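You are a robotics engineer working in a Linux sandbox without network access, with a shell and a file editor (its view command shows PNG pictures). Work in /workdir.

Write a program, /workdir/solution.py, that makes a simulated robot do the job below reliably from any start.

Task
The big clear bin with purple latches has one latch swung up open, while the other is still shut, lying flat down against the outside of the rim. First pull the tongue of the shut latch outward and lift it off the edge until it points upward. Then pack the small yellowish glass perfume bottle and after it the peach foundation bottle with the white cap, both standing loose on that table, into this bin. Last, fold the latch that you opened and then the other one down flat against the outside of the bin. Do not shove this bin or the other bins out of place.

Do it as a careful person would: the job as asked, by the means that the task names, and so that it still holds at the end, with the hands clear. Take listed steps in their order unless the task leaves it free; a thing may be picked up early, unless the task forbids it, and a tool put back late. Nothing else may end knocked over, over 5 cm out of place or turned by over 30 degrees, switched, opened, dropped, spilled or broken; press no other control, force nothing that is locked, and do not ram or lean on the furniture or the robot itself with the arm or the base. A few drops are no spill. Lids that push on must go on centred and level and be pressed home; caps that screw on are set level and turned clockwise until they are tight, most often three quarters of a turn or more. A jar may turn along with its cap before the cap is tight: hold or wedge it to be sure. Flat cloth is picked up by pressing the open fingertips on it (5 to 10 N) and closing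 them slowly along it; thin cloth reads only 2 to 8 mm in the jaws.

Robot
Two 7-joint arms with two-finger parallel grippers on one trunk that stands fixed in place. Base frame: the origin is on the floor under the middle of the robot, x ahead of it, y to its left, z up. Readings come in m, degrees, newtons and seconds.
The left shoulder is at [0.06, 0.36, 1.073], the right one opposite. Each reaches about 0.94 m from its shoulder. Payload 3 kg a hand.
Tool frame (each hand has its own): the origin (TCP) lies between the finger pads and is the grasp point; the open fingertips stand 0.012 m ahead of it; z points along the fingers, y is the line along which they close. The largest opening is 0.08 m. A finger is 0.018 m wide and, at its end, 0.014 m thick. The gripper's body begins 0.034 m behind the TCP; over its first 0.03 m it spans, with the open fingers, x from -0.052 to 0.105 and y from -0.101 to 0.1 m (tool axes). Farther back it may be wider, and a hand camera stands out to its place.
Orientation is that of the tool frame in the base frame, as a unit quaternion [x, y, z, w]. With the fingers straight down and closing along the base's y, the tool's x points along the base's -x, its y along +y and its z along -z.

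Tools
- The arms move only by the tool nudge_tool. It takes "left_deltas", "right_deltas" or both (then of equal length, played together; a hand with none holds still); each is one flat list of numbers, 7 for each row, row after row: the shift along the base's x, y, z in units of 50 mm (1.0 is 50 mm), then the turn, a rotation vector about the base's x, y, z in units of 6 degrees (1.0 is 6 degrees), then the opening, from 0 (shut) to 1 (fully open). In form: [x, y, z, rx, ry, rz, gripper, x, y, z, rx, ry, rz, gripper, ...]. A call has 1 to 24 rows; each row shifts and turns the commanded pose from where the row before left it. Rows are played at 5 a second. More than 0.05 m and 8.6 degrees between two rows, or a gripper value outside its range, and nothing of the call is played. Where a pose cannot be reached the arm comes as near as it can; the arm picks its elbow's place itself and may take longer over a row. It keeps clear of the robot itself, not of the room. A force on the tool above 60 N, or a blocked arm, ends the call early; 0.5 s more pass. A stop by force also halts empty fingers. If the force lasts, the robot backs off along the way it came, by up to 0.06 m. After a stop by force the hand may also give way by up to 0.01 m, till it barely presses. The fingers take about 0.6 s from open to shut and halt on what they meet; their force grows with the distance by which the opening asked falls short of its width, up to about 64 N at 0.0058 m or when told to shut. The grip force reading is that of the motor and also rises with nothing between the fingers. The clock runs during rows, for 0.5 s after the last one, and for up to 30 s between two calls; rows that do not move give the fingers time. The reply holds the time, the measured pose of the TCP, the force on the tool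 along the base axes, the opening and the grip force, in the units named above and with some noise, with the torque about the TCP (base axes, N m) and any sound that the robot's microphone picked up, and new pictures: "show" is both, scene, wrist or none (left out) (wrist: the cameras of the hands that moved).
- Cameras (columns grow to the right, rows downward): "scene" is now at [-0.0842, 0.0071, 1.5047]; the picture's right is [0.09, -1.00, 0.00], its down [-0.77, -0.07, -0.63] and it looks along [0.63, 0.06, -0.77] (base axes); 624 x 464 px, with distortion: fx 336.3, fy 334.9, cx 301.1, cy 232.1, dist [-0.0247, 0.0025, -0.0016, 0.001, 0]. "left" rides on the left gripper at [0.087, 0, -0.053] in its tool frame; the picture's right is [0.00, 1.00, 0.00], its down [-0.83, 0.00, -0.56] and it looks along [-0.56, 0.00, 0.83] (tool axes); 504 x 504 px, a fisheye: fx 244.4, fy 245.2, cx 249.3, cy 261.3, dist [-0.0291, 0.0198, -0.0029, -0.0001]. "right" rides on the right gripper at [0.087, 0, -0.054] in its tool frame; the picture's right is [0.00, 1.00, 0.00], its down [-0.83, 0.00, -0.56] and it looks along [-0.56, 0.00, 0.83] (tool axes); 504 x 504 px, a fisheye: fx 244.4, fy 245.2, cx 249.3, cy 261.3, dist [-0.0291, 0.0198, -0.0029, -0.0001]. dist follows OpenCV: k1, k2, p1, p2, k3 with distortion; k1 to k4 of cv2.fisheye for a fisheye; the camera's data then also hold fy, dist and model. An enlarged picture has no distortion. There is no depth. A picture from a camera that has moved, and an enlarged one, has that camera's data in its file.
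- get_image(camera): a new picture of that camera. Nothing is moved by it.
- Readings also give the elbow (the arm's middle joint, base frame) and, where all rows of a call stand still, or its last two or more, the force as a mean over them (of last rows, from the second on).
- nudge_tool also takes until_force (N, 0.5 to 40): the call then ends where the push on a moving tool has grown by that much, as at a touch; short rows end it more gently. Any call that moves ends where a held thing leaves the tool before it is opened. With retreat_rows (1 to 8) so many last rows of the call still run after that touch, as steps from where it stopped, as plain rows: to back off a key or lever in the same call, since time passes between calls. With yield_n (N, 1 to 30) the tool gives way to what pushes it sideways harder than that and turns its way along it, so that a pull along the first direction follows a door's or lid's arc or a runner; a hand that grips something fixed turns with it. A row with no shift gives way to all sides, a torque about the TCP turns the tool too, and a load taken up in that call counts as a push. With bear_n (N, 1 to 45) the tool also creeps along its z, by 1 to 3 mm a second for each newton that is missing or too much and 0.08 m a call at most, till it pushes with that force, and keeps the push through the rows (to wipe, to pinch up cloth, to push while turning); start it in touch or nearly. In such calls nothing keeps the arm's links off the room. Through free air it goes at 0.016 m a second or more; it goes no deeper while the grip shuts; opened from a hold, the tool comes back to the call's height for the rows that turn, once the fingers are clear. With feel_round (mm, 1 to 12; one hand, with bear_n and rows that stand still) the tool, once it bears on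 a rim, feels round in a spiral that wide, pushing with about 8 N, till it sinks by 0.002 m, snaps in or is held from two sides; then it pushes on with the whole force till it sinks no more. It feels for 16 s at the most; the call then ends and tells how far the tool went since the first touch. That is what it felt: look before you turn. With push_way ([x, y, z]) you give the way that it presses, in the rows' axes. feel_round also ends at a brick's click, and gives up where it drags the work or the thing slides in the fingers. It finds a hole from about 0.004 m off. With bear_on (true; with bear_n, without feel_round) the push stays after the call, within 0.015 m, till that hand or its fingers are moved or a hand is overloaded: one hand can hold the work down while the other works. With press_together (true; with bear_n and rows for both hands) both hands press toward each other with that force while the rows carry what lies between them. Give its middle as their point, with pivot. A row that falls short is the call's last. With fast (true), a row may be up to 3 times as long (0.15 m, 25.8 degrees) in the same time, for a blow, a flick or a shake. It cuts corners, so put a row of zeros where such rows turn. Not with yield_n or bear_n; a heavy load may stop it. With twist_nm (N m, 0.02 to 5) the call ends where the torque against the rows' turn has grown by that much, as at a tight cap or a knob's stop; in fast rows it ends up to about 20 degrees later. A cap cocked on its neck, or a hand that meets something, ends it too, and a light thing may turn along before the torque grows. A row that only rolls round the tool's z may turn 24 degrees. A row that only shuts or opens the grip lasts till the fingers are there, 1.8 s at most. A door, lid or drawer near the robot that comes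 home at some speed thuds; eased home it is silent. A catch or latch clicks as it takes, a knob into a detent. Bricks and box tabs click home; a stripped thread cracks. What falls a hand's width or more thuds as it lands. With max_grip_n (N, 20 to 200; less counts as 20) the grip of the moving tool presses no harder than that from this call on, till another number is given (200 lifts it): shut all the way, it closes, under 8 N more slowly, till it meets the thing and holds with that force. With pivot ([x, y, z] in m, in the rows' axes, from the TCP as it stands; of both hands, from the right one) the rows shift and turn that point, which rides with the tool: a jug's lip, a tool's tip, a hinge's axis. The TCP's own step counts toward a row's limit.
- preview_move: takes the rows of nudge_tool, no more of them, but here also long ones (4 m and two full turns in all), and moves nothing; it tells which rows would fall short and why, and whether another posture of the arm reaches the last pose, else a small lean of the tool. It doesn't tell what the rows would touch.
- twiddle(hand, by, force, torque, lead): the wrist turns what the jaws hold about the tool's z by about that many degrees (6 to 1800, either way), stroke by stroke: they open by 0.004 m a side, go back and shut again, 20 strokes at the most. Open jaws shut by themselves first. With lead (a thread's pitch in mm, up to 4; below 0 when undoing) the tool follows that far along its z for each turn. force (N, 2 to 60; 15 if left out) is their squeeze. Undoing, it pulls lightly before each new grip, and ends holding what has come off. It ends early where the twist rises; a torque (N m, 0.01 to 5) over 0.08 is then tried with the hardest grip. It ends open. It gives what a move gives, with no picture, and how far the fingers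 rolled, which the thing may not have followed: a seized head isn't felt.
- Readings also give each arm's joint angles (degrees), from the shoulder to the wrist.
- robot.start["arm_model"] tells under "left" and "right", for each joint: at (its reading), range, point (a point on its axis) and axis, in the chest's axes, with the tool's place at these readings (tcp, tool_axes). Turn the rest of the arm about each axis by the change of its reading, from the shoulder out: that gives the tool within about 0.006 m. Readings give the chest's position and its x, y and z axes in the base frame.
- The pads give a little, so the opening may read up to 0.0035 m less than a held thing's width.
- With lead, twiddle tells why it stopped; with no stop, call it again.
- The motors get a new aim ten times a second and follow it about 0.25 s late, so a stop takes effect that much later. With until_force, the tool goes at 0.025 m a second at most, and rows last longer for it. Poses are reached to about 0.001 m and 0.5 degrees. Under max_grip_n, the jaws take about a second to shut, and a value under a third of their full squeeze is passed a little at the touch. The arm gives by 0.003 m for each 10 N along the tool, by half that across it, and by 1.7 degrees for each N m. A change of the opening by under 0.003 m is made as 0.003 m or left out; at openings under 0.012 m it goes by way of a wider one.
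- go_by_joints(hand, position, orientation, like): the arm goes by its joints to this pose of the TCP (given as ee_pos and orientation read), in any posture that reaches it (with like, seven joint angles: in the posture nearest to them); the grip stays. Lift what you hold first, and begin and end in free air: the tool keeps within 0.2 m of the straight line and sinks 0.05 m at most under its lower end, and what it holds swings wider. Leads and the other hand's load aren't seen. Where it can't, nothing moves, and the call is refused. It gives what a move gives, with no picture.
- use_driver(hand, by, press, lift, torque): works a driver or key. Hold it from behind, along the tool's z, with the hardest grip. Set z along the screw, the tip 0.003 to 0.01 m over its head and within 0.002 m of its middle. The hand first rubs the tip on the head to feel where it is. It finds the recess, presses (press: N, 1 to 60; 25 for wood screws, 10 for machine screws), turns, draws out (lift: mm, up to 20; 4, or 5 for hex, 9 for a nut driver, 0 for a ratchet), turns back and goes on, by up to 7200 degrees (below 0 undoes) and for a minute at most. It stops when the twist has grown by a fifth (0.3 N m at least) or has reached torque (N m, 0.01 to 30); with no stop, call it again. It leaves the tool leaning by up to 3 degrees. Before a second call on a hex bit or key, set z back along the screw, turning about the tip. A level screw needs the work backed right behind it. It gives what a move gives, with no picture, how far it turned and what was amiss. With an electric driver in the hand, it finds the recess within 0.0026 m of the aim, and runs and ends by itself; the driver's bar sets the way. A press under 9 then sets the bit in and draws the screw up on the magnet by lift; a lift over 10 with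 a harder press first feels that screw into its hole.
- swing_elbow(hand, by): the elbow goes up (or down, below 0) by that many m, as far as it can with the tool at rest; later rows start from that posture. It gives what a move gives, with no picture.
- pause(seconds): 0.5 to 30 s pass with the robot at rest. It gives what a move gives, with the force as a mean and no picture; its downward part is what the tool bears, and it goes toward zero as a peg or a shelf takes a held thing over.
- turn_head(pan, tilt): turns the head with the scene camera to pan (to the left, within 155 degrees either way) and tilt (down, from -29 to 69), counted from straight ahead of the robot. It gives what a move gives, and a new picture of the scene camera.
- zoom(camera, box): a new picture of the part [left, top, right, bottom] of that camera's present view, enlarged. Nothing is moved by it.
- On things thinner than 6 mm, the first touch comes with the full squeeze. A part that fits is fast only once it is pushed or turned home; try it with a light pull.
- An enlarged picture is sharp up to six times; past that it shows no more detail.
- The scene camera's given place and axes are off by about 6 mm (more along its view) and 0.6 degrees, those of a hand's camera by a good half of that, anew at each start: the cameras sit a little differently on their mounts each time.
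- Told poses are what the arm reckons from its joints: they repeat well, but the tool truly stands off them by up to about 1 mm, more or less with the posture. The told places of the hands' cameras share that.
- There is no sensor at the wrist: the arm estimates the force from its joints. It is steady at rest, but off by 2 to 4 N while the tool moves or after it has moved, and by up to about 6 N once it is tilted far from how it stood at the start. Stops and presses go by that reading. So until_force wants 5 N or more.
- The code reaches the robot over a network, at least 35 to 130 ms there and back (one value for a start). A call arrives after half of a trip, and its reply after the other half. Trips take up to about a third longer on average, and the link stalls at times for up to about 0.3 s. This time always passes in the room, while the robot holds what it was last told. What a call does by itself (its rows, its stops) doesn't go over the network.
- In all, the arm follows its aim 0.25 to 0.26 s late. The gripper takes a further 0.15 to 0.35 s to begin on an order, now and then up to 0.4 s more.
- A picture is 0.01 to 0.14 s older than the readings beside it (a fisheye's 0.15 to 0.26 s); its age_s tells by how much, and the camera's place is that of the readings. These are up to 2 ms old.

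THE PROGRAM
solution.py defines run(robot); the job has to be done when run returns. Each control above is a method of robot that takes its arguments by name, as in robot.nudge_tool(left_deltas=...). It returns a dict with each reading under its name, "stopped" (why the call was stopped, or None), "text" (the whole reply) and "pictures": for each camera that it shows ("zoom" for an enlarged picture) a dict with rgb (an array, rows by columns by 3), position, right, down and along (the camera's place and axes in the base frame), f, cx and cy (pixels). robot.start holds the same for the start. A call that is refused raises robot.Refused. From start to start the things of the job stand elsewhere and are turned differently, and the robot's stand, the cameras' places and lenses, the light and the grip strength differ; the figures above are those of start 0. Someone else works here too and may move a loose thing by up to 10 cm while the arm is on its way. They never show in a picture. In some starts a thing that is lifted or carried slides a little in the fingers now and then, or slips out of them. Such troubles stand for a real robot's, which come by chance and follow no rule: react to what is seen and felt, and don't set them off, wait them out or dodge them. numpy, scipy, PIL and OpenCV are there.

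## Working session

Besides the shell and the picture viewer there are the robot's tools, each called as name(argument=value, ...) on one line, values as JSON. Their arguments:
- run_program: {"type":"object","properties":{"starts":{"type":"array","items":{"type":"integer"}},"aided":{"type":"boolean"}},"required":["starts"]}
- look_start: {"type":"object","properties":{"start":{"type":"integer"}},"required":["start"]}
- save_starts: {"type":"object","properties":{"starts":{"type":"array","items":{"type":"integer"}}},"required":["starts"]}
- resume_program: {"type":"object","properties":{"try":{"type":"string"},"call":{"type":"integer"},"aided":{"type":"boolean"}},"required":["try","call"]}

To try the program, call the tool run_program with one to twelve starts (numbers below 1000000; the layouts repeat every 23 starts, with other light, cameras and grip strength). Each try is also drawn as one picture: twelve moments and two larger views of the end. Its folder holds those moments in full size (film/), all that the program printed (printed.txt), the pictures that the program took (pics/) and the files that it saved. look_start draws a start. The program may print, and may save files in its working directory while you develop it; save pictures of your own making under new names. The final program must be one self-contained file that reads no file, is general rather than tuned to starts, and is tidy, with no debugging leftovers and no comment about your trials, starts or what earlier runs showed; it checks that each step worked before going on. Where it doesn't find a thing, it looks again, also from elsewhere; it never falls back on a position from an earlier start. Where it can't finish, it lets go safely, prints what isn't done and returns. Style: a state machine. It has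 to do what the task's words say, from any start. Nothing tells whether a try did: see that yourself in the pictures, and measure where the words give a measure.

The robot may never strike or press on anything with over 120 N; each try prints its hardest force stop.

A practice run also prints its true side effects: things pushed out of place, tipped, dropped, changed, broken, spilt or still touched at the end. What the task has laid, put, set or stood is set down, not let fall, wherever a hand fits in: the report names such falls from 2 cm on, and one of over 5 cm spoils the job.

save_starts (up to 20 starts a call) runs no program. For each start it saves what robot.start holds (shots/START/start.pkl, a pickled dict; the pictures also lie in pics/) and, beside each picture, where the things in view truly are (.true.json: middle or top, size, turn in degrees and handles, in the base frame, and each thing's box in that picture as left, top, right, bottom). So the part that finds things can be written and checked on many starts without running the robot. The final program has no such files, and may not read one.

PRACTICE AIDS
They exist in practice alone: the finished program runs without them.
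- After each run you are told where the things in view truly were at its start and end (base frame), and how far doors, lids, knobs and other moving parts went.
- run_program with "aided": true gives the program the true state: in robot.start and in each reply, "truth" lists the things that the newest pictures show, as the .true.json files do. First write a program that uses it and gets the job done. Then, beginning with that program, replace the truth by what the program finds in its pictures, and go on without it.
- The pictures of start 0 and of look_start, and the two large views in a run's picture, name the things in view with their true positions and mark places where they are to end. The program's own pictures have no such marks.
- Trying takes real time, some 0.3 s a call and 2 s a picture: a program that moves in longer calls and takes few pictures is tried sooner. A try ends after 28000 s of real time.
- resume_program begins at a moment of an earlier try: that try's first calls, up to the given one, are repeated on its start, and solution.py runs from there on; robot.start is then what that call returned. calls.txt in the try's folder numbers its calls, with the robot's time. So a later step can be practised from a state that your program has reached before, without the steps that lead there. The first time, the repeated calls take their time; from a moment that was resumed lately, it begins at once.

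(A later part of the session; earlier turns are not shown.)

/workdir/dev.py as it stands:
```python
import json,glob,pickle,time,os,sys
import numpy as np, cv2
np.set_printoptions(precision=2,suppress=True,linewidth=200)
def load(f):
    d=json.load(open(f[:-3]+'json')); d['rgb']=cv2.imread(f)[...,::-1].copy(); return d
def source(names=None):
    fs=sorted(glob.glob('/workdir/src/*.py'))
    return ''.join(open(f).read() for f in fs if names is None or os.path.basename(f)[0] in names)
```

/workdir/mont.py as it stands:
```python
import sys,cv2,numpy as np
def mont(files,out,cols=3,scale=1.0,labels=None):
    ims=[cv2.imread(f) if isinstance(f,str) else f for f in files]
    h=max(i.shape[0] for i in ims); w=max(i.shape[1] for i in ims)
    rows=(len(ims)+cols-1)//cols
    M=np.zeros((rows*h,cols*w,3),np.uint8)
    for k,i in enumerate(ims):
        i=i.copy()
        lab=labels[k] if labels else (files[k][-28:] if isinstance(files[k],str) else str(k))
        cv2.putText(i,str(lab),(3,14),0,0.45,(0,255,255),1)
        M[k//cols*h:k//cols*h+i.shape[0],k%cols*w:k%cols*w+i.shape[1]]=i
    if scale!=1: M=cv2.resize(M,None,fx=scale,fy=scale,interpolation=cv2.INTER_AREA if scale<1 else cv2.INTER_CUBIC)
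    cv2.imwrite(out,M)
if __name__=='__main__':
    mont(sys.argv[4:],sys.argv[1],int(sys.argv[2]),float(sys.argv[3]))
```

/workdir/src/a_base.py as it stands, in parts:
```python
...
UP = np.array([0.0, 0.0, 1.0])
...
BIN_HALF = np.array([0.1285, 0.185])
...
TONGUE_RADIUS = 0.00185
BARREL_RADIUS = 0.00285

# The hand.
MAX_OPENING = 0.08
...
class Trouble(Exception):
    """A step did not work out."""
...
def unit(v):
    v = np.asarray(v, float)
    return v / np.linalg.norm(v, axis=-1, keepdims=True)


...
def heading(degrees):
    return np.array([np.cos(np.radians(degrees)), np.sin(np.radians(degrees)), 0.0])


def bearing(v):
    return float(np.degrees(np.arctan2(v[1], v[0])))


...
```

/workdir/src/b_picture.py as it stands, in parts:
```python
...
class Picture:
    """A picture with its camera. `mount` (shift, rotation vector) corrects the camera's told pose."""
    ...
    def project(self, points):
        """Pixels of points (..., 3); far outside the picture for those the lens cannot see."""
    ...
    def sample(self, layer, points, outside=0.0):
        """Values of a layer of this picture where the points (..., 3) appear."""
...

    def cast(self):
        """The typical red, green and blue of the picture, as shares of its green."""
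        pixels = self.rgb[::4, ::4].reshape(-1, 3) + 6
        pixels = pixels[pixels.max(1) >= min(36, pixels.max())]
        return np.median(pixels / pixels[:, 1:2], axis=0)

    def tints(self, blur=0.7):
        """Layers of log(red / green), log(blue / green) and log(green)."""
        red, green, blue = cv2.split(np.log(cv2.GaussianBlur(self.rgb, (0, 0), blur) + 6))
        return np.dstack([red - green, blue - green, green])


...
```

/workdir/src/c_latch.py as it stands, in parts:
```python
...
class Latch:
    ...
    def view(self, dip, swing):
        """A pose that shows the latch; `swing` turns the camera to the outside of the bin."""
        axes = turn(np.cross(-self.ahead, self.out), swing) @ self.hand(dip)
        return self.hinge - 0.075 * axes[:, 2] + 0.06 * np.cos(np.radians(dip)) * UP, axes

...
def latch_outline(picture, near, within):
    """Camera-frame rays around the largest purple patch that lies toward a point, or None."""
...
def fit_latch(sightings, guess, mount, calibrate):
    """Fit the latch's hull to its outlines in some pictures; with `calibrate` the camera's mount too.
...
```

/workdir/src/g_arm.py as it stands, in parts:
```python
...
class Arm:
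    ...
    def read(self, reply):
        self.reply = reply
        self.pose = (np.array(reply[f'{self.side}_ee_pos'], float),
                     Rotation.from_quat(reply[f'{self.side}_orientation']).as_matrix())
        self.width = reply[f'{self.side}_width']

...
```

View /workdir/v/a.png

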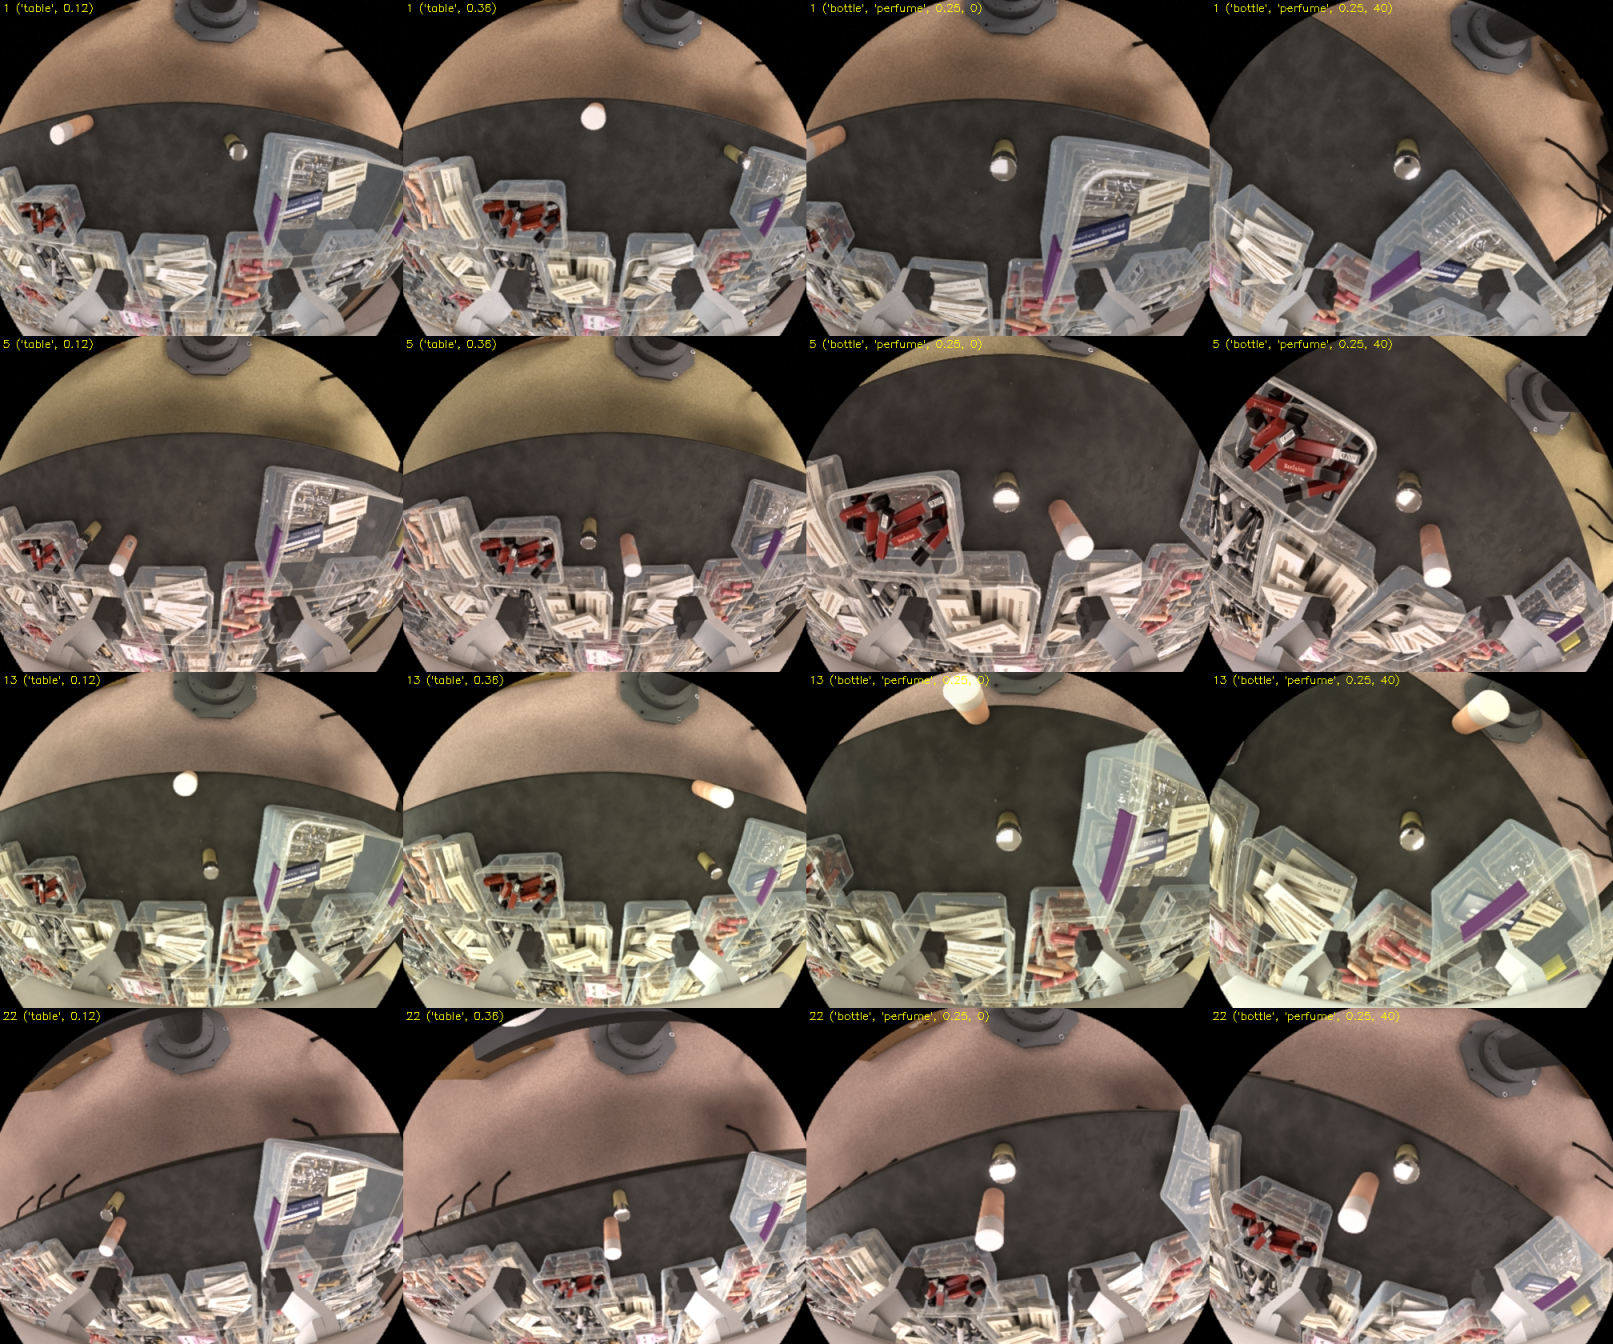

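```bash
cd /workdir && cat > d_load.py <<'EOF'
from dev import *
exec(source('abc'))
STARTS=[1,2,5,7,12,13,15,18,19,22]
def dataset(s):
    T,log=pickle.load(open(f'runs/010_start{s}/views.pkl','rb'))
    Ls=sorted([t for t in T if 'latch' in t['name']],key=lambda t:t['now'])
    a,b=[np.array(t['pivot']) for t in Ls]; v=unit(b-a)
    mounts={}
    for side,h,o in [('left',b,v),('right',a,-v)]:
        P=[Picture(d) for sd,tag,d,tr,pose in log if sd==side and tag[0]=='latch' and not (side=='right' and tag[1:]==(90,-35))]
        if P: mounts[side]=fit_latch([(p,latch_outline(p,h,0.08)) for p in P],Latch(h,o,0),np.zeros(6),True)[1]
    things={}
    for l in log:
        for t in l[3]: things[t['name'],tuple(t['centre'])]=t
    for t in T: things[t['name'],tuple(t['centre'])]=t
    B={n:np.array([t for t in things.values() if n in t['name'] and 'bottle' in t['name']][0]['centre']) for n in ['perfume','peach foundation']}
    views=[(tag,Picture(d,mounts[sd])) for sd,tag,d,tr,pose in log]
    return dict(a=a,b=b,v=v,u=np.cross(v,UP),tab=a[2]-0.177,B=B,views=views,things=list(things.values()))
EOF
cat > t_col.py <<'EOF'
from d_load import *
for s in STARTS:
    D=dataset(s); out={}
    for tag,p in D['views']:
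        if tag[0] not in('table','bottle'): continue
        t=p.tints()
        g=np.stack(np.meshgrid(np.arange(-.5,.5,.02),np.arange(-.5,.5,.02)),-1).reshape(-1,2)
        pts=np.c_[g+D['a'][:2]-0.2*D['v'][:2],np.full(len(g),D['tab'])]
        px=p.project(pts); ok=(px[:,1]<p.centre[1]+60)&(np.linalg.norm(px-p.centre,axis=1)<235)
        c=np.stack([p.sample(t[...,i],pts[ok]) for i in range(3)],1)
        lv=np.percentile(c[:,2],12); ref=np.median(c[np.abs(c[:,2]-lv)<0.25],0)
        out.setdefault('table',[]).append(c[c[:,2]<ref[2]+0.35]-ref)
        for n,r,hs in [('perfume',.015,(.01,.05)),('peach foundation',.0175,(.008,.078)),('cap',.0175,(.09,.114))]:
            cc=D['B'].get(n,D['B']['peach foundation']).copy(); cc[2]=D['tab']
            d=unit(p.eye-cc)
            if d[2]>0.93 or p.project(cc)[1]>p.centre[1]+50 or np.linalg.norm(p.project(cc)-p.centre)>220: continue
            sd=unit(np.cross(UP,d)); fr=np.cross(sd,UP)
            q=np.array([cc+h*UP+r*(np.sin(k)*sd+np.cos(k)*fr) for h in np.linspace(*hs,8) for k in np.linspace(-.8,.8,5)])
            out.setdefault(n,[]).append(np.stack([p.sample(t[...,i],q) for i in range(3)],1)-ref)
    print(s,' | '.join(k[:4]+' '+' '.join('%.2f/%.2f/%.2f'%tuple(np.percentile(np.vstack(x)[:,i],[5,50,95])) for i in range(3)) for k,x in out.items()).replace('0.','.'))
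EOF
python3 t_col.py
```

```text
1 tabl -.02/.00/.21 -.14/-.00/.05 -.35/.01/.23 | peac .21/.23/.24 -.19/-.17/-.14 .69/.91/.95 | cap .01/.03/.05 -.00/.02/.03 1.03/1.12/1.23 | perf .02/.03/.05 -.40/-.37/-.25 .23/.60/.80
2 tabl -.03/.00/.29 -.08/-.00/.06 -.34/.01/.24 | perf .04/.08/.10 -.35/-.31/-.24 .33/.55/.69 | peac .09/.24/.28 -.12/-.09/-.02 .55/.77/.93 | cap -.03/.03/.06 .01/.03/.07 .97/1.06/1.27
5 tabl -.02/.00/.41 -.10/.00/.04 -.39/.03/.28 | perf .05/.06/.08 -.30/-.27/-.22 .33/.50/.66 | peac .11/.22/.25 -.10/-.08/-.03 .38/.63/.82 | cap -.03/.00/.03 .01/.04/.06 .88/.99/1.26
7 tabl -.05/.00/.33 -.04/.00/.09 -.35/.01/.22 | perf -.02/.03/.12 -.36/-.26/-.18 .58/.75/.93 | peac .23/.29/.31 -.13/-.11/-.08 .60/.82/.88 | cap -.01/.06/.07 -.01/.01/.04 .92/1.07/1.28
12 tabl -.03/.00/.31 -.07/.00/.05 -.40/.08/.32 | perf .04/.05/.06 -.37/-.32/-.22 -.02/.40/.63 | peac .17/.21/.24 -.18/-.15/-.10 .26/.49/.74 | cap -.03/.01/.05 -.02/.02/.08 .65/.79/1.00
13 tabl -.02/.00/.15 -.04/.00/.06 -.31/.01/.27 | perf .03/.06/.11 -.40/-.36/-.27 .31/.60/.90 | peac .05/.20/.22 -.12/-.10/-.05 .88/1.05/1.22 | cap -.04/-.04/-.02 .05/.16/.18 1.28/1.31/1.32
15 tabl -.02/.00/.17 -.05/-.00/.05 -.30/.03/.30 | perf .05/.07/.08 -.36/-.31/-.19 .07/.54/.65 | peac .15/.24/.26 -.17/-.15/-.08 .19/.50/.68 | cap -.02/.02/.05 -.02/.01/.07 .54/.87/1.00
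18 tabl -.03/.00/.36 -.09/-.00/.04 -.39/.01/.23 | perf .05/.07/.09 -.38/-.33/-.25 .15/.43/.57 | peac .19/.23/.27 -.12/-.10/-.07 .43/.71/1.15 | cap -.03/.01/.04 -.00/.02/.04 .89/1.02/1.50
19 tabl -.04/.00/.13 -.13/-.00/.07 -.34/.03/.30 | perf .01/.08/.09 -.38/-.32/-.24 .05/.31/.61 | peac .14/.21/.28 -.12/-.07/-.03 .17/.56/.99 | cap -.06/-.01/.03 .01/.06/.08 -.23/.85/1.19
22 tabl -.02/.00/.17 -.06/.00/.03 -.38/.01/.25 | perf .03/.06/.07 -.33/-.29/-.22 .28/.62/.78 | peac .19/.23/.25 -.15/-.13/-.10 .48/.71/.92 | cap -.00/.03/.05 -.01/.01/.02 .86/.97/1.26
```

```bash
cd /workdir && cat > src/d_table.py <<'EOF'


# ---------------------------------------------------------------- finding the bottles and free places

# Colours: ranges of log(red / green), log(blue / green) and log(green), against the table's.
TABLE_COLOUR = (-0.04, 0.04), (-0.08, 0.06), (-0.5, 0.3)
OLIVE = (-0.05, 0.15), (-0.6, -0.2), (-0.1, 1.05)
PEACH = (0.15, 0.36), (-0.22, 0.0), (0.25, 1.3)
WHITE = (-0.09, 0.08), (-0.07, 0.22), (0.65, 3.0)
GREY = (-0.09, 0.08), (-0.08, 0.22), (-3.0, 3.0)
CREAM = (-0.12, 0.2), (-0.35, 0.2), (0.9, 3.0)
COLOUR_SLACK = 0.08, 0.08, 0.2


@dataclass(frozen=True)
class Kind:
    """What a bottle looks like. Heights count from its base."""
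    name: str
    radius: float
    height: float
    band: tuple          # the coloured part: from, to, radius
    colour: tuple
    cap_from: float
    cap_colour: tuple
    grip_height: float


PERFUME = Kind('perfume bottle', 0.0185, 0.09, (0.004, 0.057, 0.015), OLIVE, 0.066, GREY, 0.079)
FOUNDATION = Kind('foundation bottle', 0.0175, 0.118, (0.0, 0.085, 0.0175), PEACH, 0.085, WHITE, 0.099)


@dataclass
class Bottle:
    kind: Kind
    base: np.ndarray
    axis: np.ndarray

    @property
    def standing(self):
        return self.axis[2] > 0.5

    @property
    def middle(self):
        return self.base + self.axis * self.kind.height / 2


class TableView:
    """A picture whose colours are judged against the dark table that lies around a point."""

    def __init__(self, picture, around):
        self.picture = picture
        self.sample = picture.sample
        self.usable = picture.unobstructed()
        tints = picture.tints()
        points = grid(around, 0.5, 0.02).reshape(-1, 3)
        points = points[self.sample(self.usable, points) > 0.99]
        if len(points) < 20:
            raise Trouble('the table is not in view')
        seen = np.column_stack([self.sample(tints[..., i], points) for i in range(3)])
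        dark = np.abs(seen[:, 2] - np.percentile(seen[:, 2], 12, method='nearest')) < 0.25
        self.tints = tints - np.median(seen[dark], axis=0)
        self.layers = {}

    def match(self, colour, points):
        """How well the picture shows a colour at the points, from 0 to 1."""
        if colour not in self.layers:
            low, high = np.transpose(colour)
            fits = np.minimum(self.tints - low, high - self.tints) / COLOUR_SLACK + 1
            self.layers[colour] = np.clip(fits, 0, 1).min(2) * self.usable
        return self.sample(self.layers[colour], points)


def grid(centre, half, step):
    steps = np.arange(-round(half / step), round(half / step) + 1) * step
    return centre + np.stack(np.broadcast_arrays(steps[:, None], steps, 0), -1)


def bottle_evidence(view, kind, bases, axes, on_table):
    """For each trial place of a bottle: how well a view bears it out, and how much that view can tell."""
    low, high, radius = kind.band
    sight = view.picture.eye - (bases + axes * (low + high) / 2)
    distance = np.linalg.norm(sight, axis=1)
    side = np.cross(axes, sight) + 1e-9
    slant = np.linalg.norm(side, axis=1) / distance
    side = unit(side)
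    frame = np.stack([axes, side, np.cross(side, axes)], 1)

    def share(colour, heights, offsets):
        """Mean match over points on the near side of the bottle, or beside it."""
        local = [(h, s, np.sqrt(max(radius ** 2 - s ** 2, 0))) for h in heights for s in offsets]
        return view.match(colour, bases[:, None] + np.array(local) @ frame).mean(1)

    heights = np.linspace(low + 0.004, high - 0.004, 6)
    middle = (-radius / 2, 0, radius / 2)
    flanks = [sign * np.array([radius + 0.003, radius + 0.009]) for sign in (-1, 1)]
    inside = share(kind.colour, heights, (0.003 - radius, *middle, radius - 0.003))
    beside = np.maximum(*(share(kind.colour, heights, flank) for flank in flanks))
    beyond = share(kind.colour, (low - 0.005, high + 0.005), middle)
    cap = share(kind.cap_colour, (kind.cap_from + 0.007, kind.height - 0.005), middle)
    score = (inside - 0.8 * beside - 0.3 * beyond) * (0.7 + 0.3 * cap)
    if on_table:
        bare = np.maximum(*(share(TABLE_COLOUR, heights[:3], 1.4 * flank) for flank in flanks))
        score *= 0.4 + 0.6 * bare
    ends = bases[:, None] + np.array([[low], [high]]) * axes[:, None]
    weight = view.sample(view.usable, ends).min(1) * np.clip(2.5 * slant - 0.4, 0, 1) / distance
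    return score, weight


def bottle_scores(views, kind, bases, axes, on_table=True):
    scores, weights = np.swapaxes([bottle_evidence(view, kind, bases, axes, on_table) for view in views], 0, 1)
    return (scores * weights).sum(0) / (weights.sum(0) + 0.3)


def find_bottle(views, kind, places, on_table=True, standing=(True, False)):
    """The bottle of a kind, standing or lying at one of the places, and how sure that is (up to 1)."""
    low, high, _ = kind.band
    middle = (low + high) / 2

    def poses(trials, upright):
        """Bases and axes for rows of x, y and bearing."""
        feet = np.column_stack([trials[:, :2], np.full(len(trials), places[0, 2])])
        if upright:
            return feet, np.tile(UP, (len(trials), 1))
        axes = heading(trials[:, 2])
        return feet + kind.radius * UP - middle * axes, axes

    def best(trials, upright):
        scores = bottle_scores(views, kind, *poses(trials, upright), on_table)
        return trials[np.argmax(scores)], scores.max()

    found, sure = None, 0.0
    for upright in standing:
        lifted = places + (middle if upright else kind.radius) * UP
        likely = sum(view.match(kind.colour, lifted) for view in views)
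        if on_table:
            ring = lifted[:, None] + 0.035 * heading(np.arange(0, 360, 45))
            near = likely > 0.3
            likely[near] *= 0.2 + sum(view.match(TABLE_COLOUR, ring[near]).mean(1) for view in views)
        picked = places[np.argsort(-likely)[:1500 if upright else 300]]
        bearings = [0] if upright else range(0, 360, 15)
        trial, score = best(np.array([(*place[:2], b) for place in picked for b in bearings]), upright)
        for step in (0.002, 0.0007):
            shifts = grid(np.zeros(3), 3 * step, step).reshape(-1, 3)
            spins = [0] if upright else np.arange(-3, 4) * step * 1500
            trial, score = best(np.vstack([trial + shifts + spin * UP for spin in spins]), upright)
        if score > sure + (0 if upright else 0.05):
            (base,), (axis,) = poses(trial[None], upright)
            found, sure = Bottle(kind, base, axis), score
    return found, sure


class TableMap:
    """Where the table has been seen to be bare."""

    CELL = 0.01

    def __init__(self, around):
        self.cells = grid(around, 1.0, self.CELL)
        self.bare = np.zeros(self.cells.shape[:2], np.uint8)

    def add(self, view):
        bare = (view.match(TABLE_COLOUR, self.cells) > 0.6).astype(np.uint8)
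        self.bare |= cv2.morphologyEx(bare, cv2.MORPH_OPEN, np.ones((4, 4)))

    def clutter(self):
        """Cells that belong to anything wider than a bottle, or lie off the table."""
        return cv2.morphologyEx(1 - self.bare, cv2.MORPH_OPEN, np.ones((7, 7)))

    def room(self):
        """For each cell, how far the bare table extends around it."""
        return cv2.distanceTransform(1 - self.clutter(), cv2.DIST_L2, 5) * self.CELL


def find_cartons(views, centre, axes):
    """Middles of the tops of the flat cream cartons that lie in the bin: level places to stand a bottle on."""
    step = 0.002
    u, v = (np.arange(0.01 - half, half - 0.01, step) for half in BIN_HALF)
    floor = centre + u[:, None, None] * axes[:, 0] + v[:, None] * axes[:, 1]
    heights = np.arange(0.01, 0.075, 0.003)
    stacks = [np.array([view.match(CREAM, floor + height * UP) for view in views]) for height in heights]
    index = np.argmax([stack.min(0).sum() / (stack.max(0).sum() + 1) for stack in stacks])
    cream = stacks[index].min(0).astype(np.float32)

    offsets = grid(np.zeros(3), 0.08, step)
    fit = np.zeros_like(cream)
    for degrees in range(0, 180, 3):
        beyond = np.maximum(np.abs(offsets @ heading(degrees)) - CARTON_HALF[0],
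                            np.abs(offsets @ heading(degrees + 90)) - CARTON_HALF[1])
        face, edge, surround = beyond < 0, (beyond < 0) & (beyond > -0.008), (beyond > 0) & (beyond < 0.008)
        kernel = 0.5 * face / face.sum() + 0.5 * edge / edge.sum() - 0.7 * surround / surround.sum()
        fit = np.maximum(fit, cv2.filter2D(cream, -1, kernel, borderType=cv2.BORDER_CONSTANT))
    cartons = []
    while fit.max() > 0.45:
        place = floor[np.unravel_index(np.argmax(fit), fit.shape)]
        cartons.append(place + heights[index] * UP)
        fit[np.linalg.norm(floor - place, axis=2) < 0.05] = 0
    return cartons
EOF
python3 - <<'EOF'
p='/workdir/src/b_picture.py'; s=open(p).read()
s=s.replace('''    def cast(self):''','''    def unobstructed(self):
        """A layer that is 1 where neither the lens's rim nor the gripper is in the picture."""
        offsets = (np.dstack(np.indices(self.rgb.shape[:2])[::-1]) - self.centre) / self.focal
        if not self.fisheye:
            return np.ones(offsets.shape[:2])
        return 1.0 * (np.linalg.norm(offsets, axis=2) < 0.95) * (offsets[..., 1] < 0.27)

    def cast(self):''')
open(p,'w').write(s)
p='/workdir/src/a_base.py'; s=open(p).read()
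s=s.replace('''    return np.array([np.cos(np.radians(degrees)), np.sin(np.radians(degrees)), 0.0])''','''    angle = np.radians(degrees)
    return np.stack([np.cos(angle), np.sin(angle), 0 * angle], -1)''')
s=s.replace("BARREL_RADIUS = 0.00285\n","BARREL_RADIUS = 0.00285\nCARTON_HALF = 0.0675, 0.026\n")
open(p,'w').write(s)
EOF
sed -i "s/source('abc')/source('abcd')/" d_load.py
cat > t_bot.py <<'EOF'
from d_load import *
from mont import mont
ims=[]
for s in STARTS:
    D=dataset(s); around=D['a']-0.15*D['v']; around[2]=D['tab']
    V=[(tag,TableView(p,around)) for tag,p in D['views'] if tag[0] in('table','bottle','bin')]
    sv=[v for t,v in V if t[0]=='table']
    sc=TableView(Picture(pickle.load(open(f'shots/{s}/start.pkl','rb'))['pictures']['scene']),around)
    M=TableMap(around)
    for v in sv: M.add(v)
    o=f'{s:2d}'
    for kind,n in [(PERFUME,'perfume'),(FOUNDATION,'peach foundation')]:
        places=grid(around,0.8,0.005).reshape(-1,3); c=D['B'][n]
        t=time.time(); b,sure=find_bottle(sv,kind,places); t=time.time()-t
        far=places[np.linalg.norm((places-c)[:,:2],axis=1)>0.07]
        b2,s2=find_bottle(sv,kind,far)
        b3,s3=find_bottle(sv,kind,places,standing=[False])
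        o+=f' | {n[:4]} {b.standing} {(b.middle-c)[:2]*1000} sure {sure:.2f} other {s2:.2f} lying {s3:.2f} {t:.1f}s'
        cv=[v for t,v in V if t[:2]==('bottle',n.split()[-1])]
        if cv:
            b,sure=find_bottle(cv,kind,grid(np.r_[c[:2],D['tab']],0.12,0.005).reshape(-1,3)); o+=f' close {(b.middle-c)[:2]*1000} {sure:.2f}'
    print(o)
    c=(D['a']+D['b'])/2; c[2]=D['tab']
    t=time.time(); K=find_cartons([v for t,v in V if t[0]=='bin'],c,np.c_[D['u'],D['v'],UP]); t=time.time()-t
    tk=[np.array(t['centre'])+0.006*UP for t in D['things'] if t['name']=='cream brow kit']
    print('    kits',[min([(k-q)*1000 for q in tk],key=np.linalg.norm).round(0) for k in K],'%.1fs'%t)
    im=np.dstack([M.bare*120,M.clutter()*120,np.clip(M.room()*2000,0,255)]).astype(np.uint8)[::-1,::-1]
    ims.append(im[40:160,20:180].copy())
mont(ims,'v/a.png',4,2.4,STARTS)
EOF
python3 t_bot.py
```

```text
 1 | perf True [-2.93  0.69] sure 0.69 other 0.12 lying 0.57 0.2s close [2.7 1.3] 0.68 | peac True [-0.23  0.09] sure 0.78 other 0.15 lying 0.20 0.2s close [-2.   1.7] 0.65
    kits [] 0.1s
 2 | perf True [1.33 0.31] sure 0.51 other 0.01 lying 0.55 0.2s close [0. 0.] 0.66 | peac True [-1.67  0.31] sure 0.65 other 0.22 lying 0.37 0.2s close [-2.7 -0.7] 0.65
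    kits [array([-0.,  5.,  6.]), array([-1.,  2.,  6.])] 0.1s
 5 | perf True [-1.95  1.24] sure 0.71 other 0.21 lying 0.61 0.2s close [-1.3 -0.7] 0.56 | peac True [-2.25  1.24] sure 0.72 other 0.06 lying 0.36 0.2s
    kits [array([-1.,  1.,  3.]), array([ 0., -0.,  3.])] 0.1s
 7 | perf True [-2.76  0.65] sure 0.65 other 0.29 lying 0.62 0.2s close [0.7 2. ] 0.67 | peac True [-3.36  0.25] sure 0.77 other 0.12 lying 0.37 0.2s close [-2.7  0.4] 0.46
    kits [array([-2., -2.,  3.]), array([-2., -1.,  3.])] 0.1s
12 | perf True [ 1.82 -2.72] sure 0.67 other 0.06 lying 0.54 0.2s close [ 2.7 -0.7] 0.67 | peac True [ 0.82 -1.02] sure 0.80 other 0.24 lying 0.42 0.2s close [-0.7 -1.4] 0.74
    kits [array([-2.,  3.,  3.]), array([-3.,  3.,  3.])] 0.1s
13 | perf True [-1.46 -1.09] sure 0.58 other 0.02 lying 0.59 0.2s close [-0.1 -0.7] 0.62 | peac False [319.58 190.63] sure 0.19 other 0.19 lying 0.19 0.2s close [-1.3 -2.7] 0.68
    kits [array([-5.,  3.,  6.]), array([-2.,  0.,  6.])] 0.1s
15 | perf True [ 5.34 -0.59] sure 0.57 other 0.02 lying 0.47 0.2s close [3.3 1.4] 0.61 | peac True [3.04 6.11] sure 0.70 other 0.19 lying 0.43 0.2s close [-1.4  0.7] 0.67
    kits [array([-5.,  1.,  9.]), array([-4.,  3.,  9.])] 0.1s
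18 | perf True [-0.41 -1.66] sure 0.65 other 0.11 lying 0.58 0.2s close [2. 0.] 0.74 | peac True [-1.11 -0.96] sure 0.72 other 0.12 lying 0.32 0.2s close [-1.3 -1.3] 0.61
    kits [array([-3.,  2.,  0.]), array([-1.,  1.,  0.])] 0.1s
19 | perf True [ 0.76 -1.09] sure 0.70 other 0.06 lying 0.61 0.2s close [ 0.6 -0.7] 0.67 | peac True [-0.24  0.01] sure 0.66 other 0.34 lying 0.38 0.2s
    kits [array([-3.,  1.,  6.]), array([-2.,  2.,  6.])] 0.1s
22 | perf True [ 0.73 -1.01] sure 0.58 other 0.03 lying 0.59 0.2s close [ 0.  -1.3] 0.65 | peac True [0.73 0.69] sure 0.75 other 0.10 lying 0.44 0.2s close [-0.7 -1.4] 0.69
    kits [array([-5.,  4.,  6.]), array([-2.,  1.,  6.])] 0.1s
```

View /workdir/v/a.png

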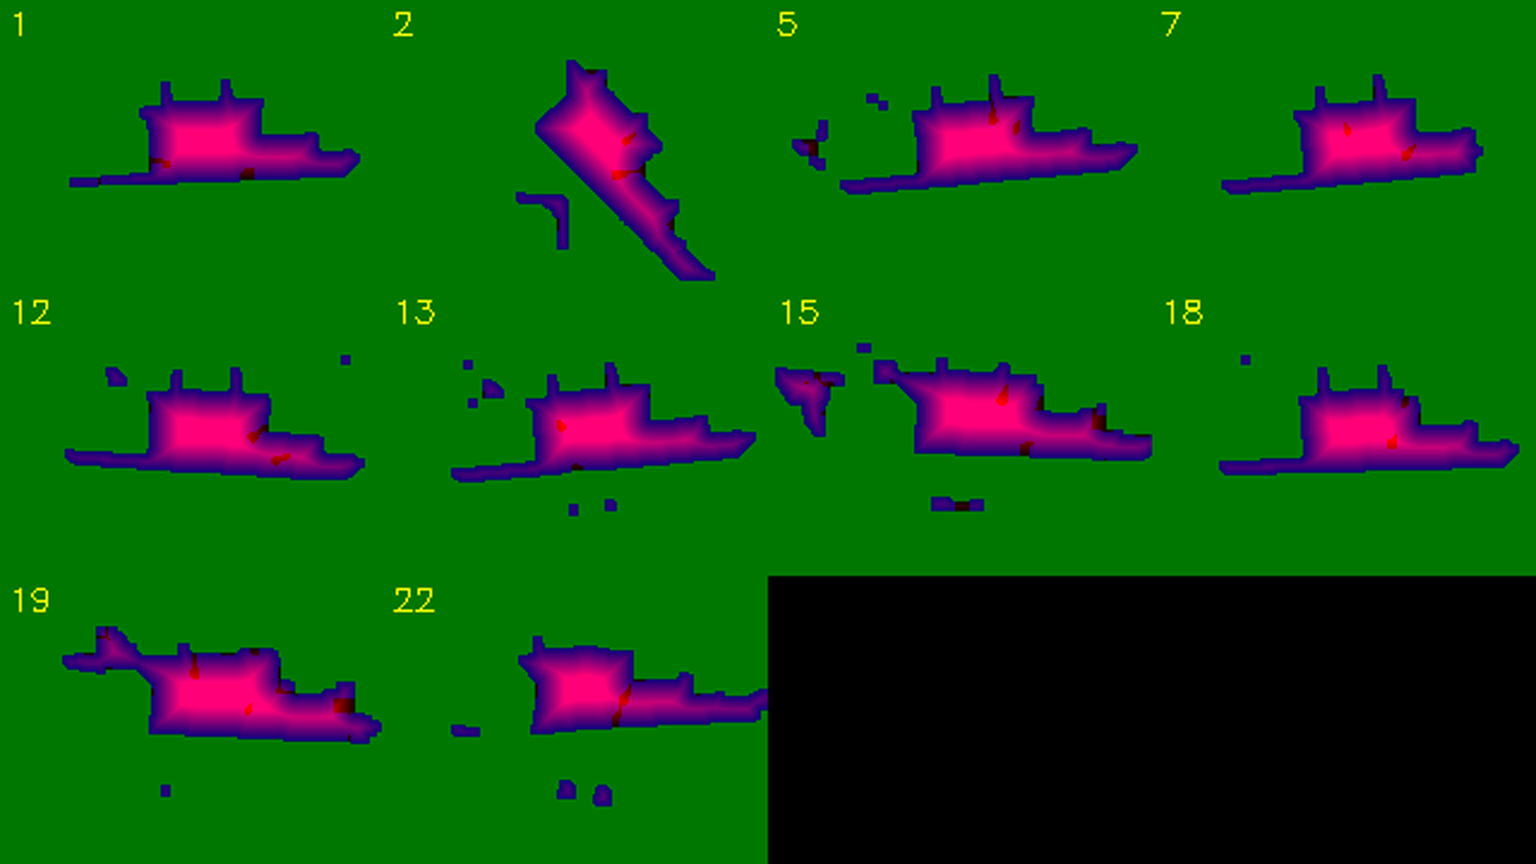

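```bash
cd /workdir && cat > t_kit.py <<'EOF'
from d_load import *
from mont import mont
ims=[];labs=[]
for s in [1,15,13,18]:
    D=dataset(s); c=(D['a']+D['b'])/2; c[2]=D['tab']
    V=[TableView(p,c) for tag,p in D['views'] if tag[0]=='bin']
    u,v=(np.arange(0.01-h,h-0.01,0.001) for h in BIN_HALF)
    fl=c-u[:,None,None]*D['u']-v[:,None]*D['v']+0.052*UP
    for w in V:
        im=np.dstack([w.sample(w.picture.rgb[...,i],fl) for i in (2,1,0)]).astype(np.uint8); ims.append(im)
        ims.append(cv2.cvtColor((w.match(CREAM,fl)*255).astype(np.uint8),cv2.COLOR_GRAY2BGR)); labs+=[s,s]
mont(ims,'v/a.png',4,1.1,labs)
EOF
python3 t_kit.py
```

```text
(no output)
```

View /workdir/v/a.png

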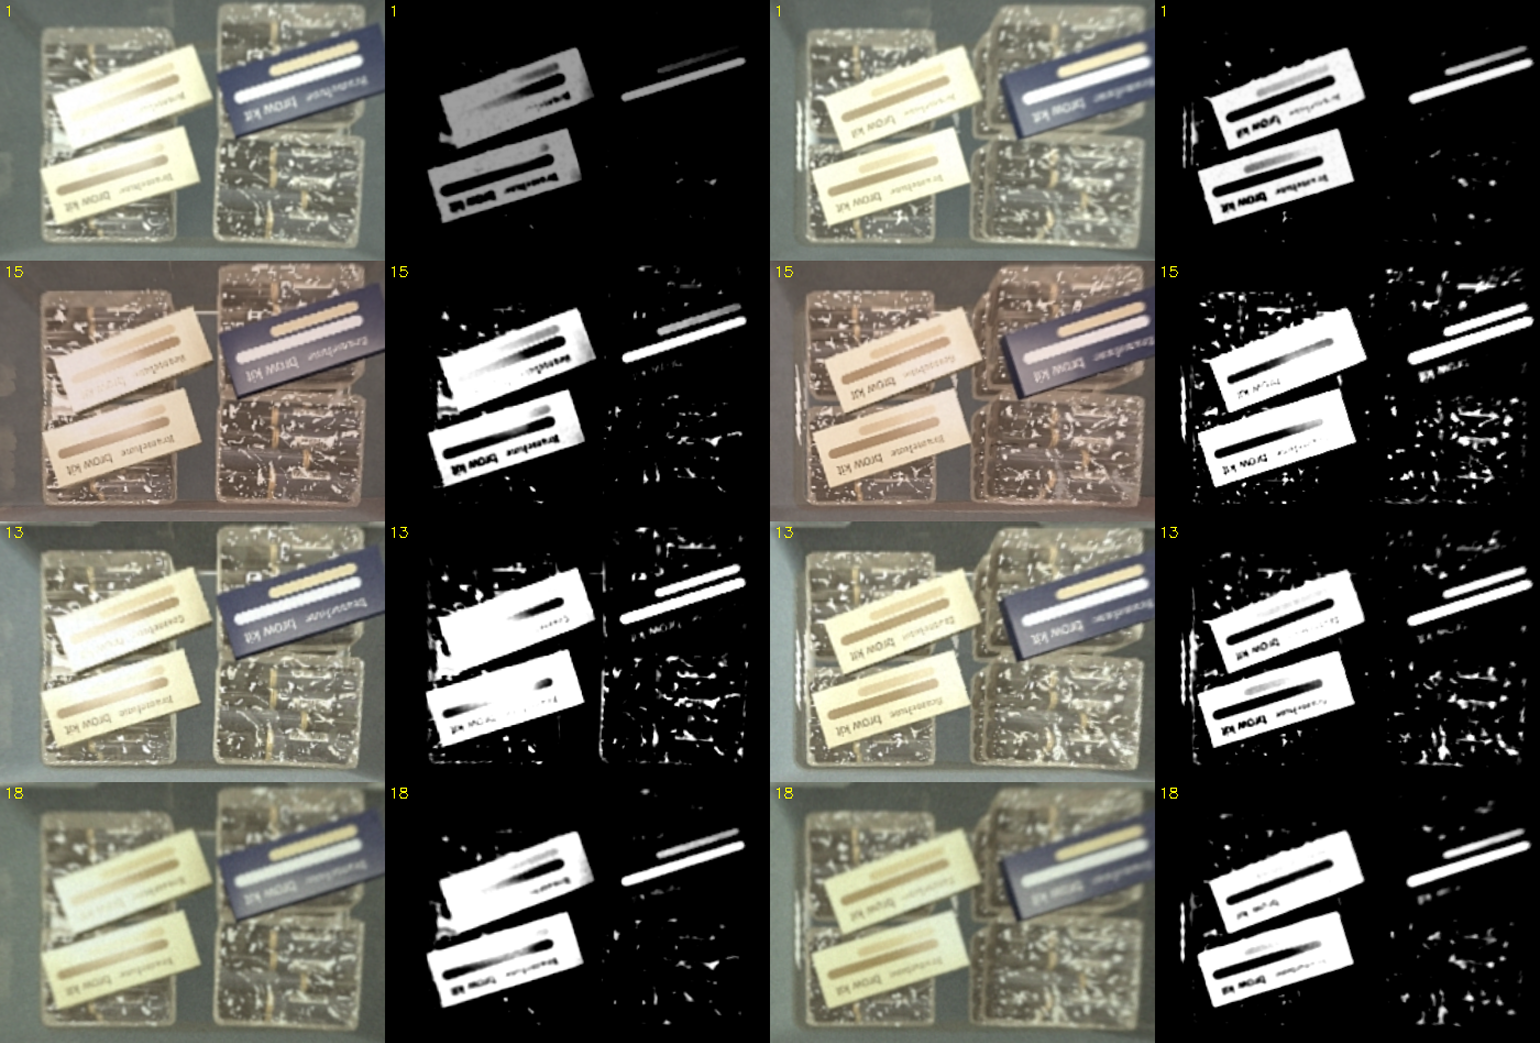

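```bash
cd /workdir && cat > t_ref.py <<'EOF'
from d_load import *
for s in [1,15,13,19]:
    D=dataset(s); c=D['a']-0.15*D['v']; c[2]=D['tab']
    o=[]
    for tag,p in D['views']:
        w=TableView(p,c); ref=(p.tints()-w.tints)[0,0]; body=p.tints()[440:470,220:280].mean((0,1))
        o.append(f'{tag[0][:3]} {ref[0]:.2f} {ref[1]:.2f} {ref[2]:.2f} b{body[2]:.2f}'.replace('0.','.'))
    print(s,' | '.join(o))
EOF
python3 t_ref.py
```

```text
1 lat -.05 -.07 4.78 b5.14 | lat -.05 -.08 4.85 b5.30 | lat -.02 -.08 4.77 b5.37 | lat -.03 -.08 4.92 b5.41 | lat -.04 -.08 4.79 b5.31 | lat -.04 -.07 4.80 b5.40 | lat .06 -.08 4.06 b5.02 | lat .06 -.07 3.99 b4.91 | lat .06 -.06 3.99 b5.09 | tab .06 -.07 4.07 b5.10 | tab .06 -.06 4.07 b5.17 | bot .07 -.08 3.99 b5.00 | bot .06 -.07 4.08 b5.07 | bot .07 -.07 3.94 b4.99 | bot .06 -.07 4.11 b5.18 | bin -.06 -.06 4.74 b5.26 | bin -.06 -.06 4.73 b5.31
15 lat .10 -.08 4.53 b5.21 | lat .10 -.09 4.54 b5.11 | lat .16 -.11 4.10 b5.17 | lat .11 -.09 4.54 b5.22 | lat .10 -.09 4.48 b5.22 | lat .10 -.08 4.53 b5.09 | lat .05 -.19 4.46 b5.30 | lat .04 -.18 4.54 b5.08 | lat .05 -.18 4.52 b5.26 | lat .05 -.19 4.43 b5.13 | lat .05 -.19 4.45 b5.23 | lat .21 -.17 4.23 b5.32 | lat .04 -.18 4.51 b5.29 | tab .05 -.19 4.60 b5.42 | tab .05 -.19 4.41 b5.39 | bot .05 -.19 4.47 b5.36 | bot .05 -.18 4.52 b5.41 | bot .05 -.19 4.30 b5.27 | bot .05 -.18 4.49 b5.45 | bin .13 -.14 4.06 b5.17 | bin .09 -.08 4.51 b5.27
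13 lat .00 -.12 4.48 b5.49 | lat .00 -.10 4.60 b5.14 | lat .04 -.11 4.55 b5.30 | lat .01 -.11 4.71 b5.25 | lat -.01 -.11 4.61 b5.48 | lat .00 -.09 4.73 b5.44 | lat .07 -.10 4.58 b5.36 | lat .04 -.19 4.13 b5.11 | lat .04 -.19 4.17 b4.96 | lat .04 -.18 4.18 b5.13 | tab .04 -.19 4.19 b5.18 | tab .04 -.18 4.25 b5.31 | bot .04 -.19 4.12 b5.04 | bot .04 -.19 4.12 b5.48 | bot .04 -.18 4.26 b5.11 | bot .04 -.19 4.19 b5.49 | bin -.00 -.12 4.48 b5.22 | bin -.01 -.09 4.59 b5.32
19 lat -.06 .04 4.40 b5.31 | lat -.04 .03 4.54 b4.99 | lat -.03 .03 4.18 b5.12 | lat -.05 .05 4.62 b5.07 | lat -.05 .04 4.45 b5.28 | lat -.05 .05 4.57 b5.33 | lat .00 -.05 4.40 b5.48 | lat -.02 -.02 4.56 b5.02 | lat -.01 -.04 4.36 b4.97 | lat -.00 -.05 4.46 b5.03 | lat .01 -.06 4.41 b5.33 | lat .01 -.05 4.36 b5.22 | lat -.01 -.03 4.62 b5.25 | tab .00 -.05 4.44 b5.09 | tab .01 -.06 4.39 b5.21 | bot .00 -.05 4.37 b5.18 | bot .00 -.05 4.37 b5.55 | bin -.05 .03 4.43 b5.07 | bin -.06 .05 4.52 b5.07
```

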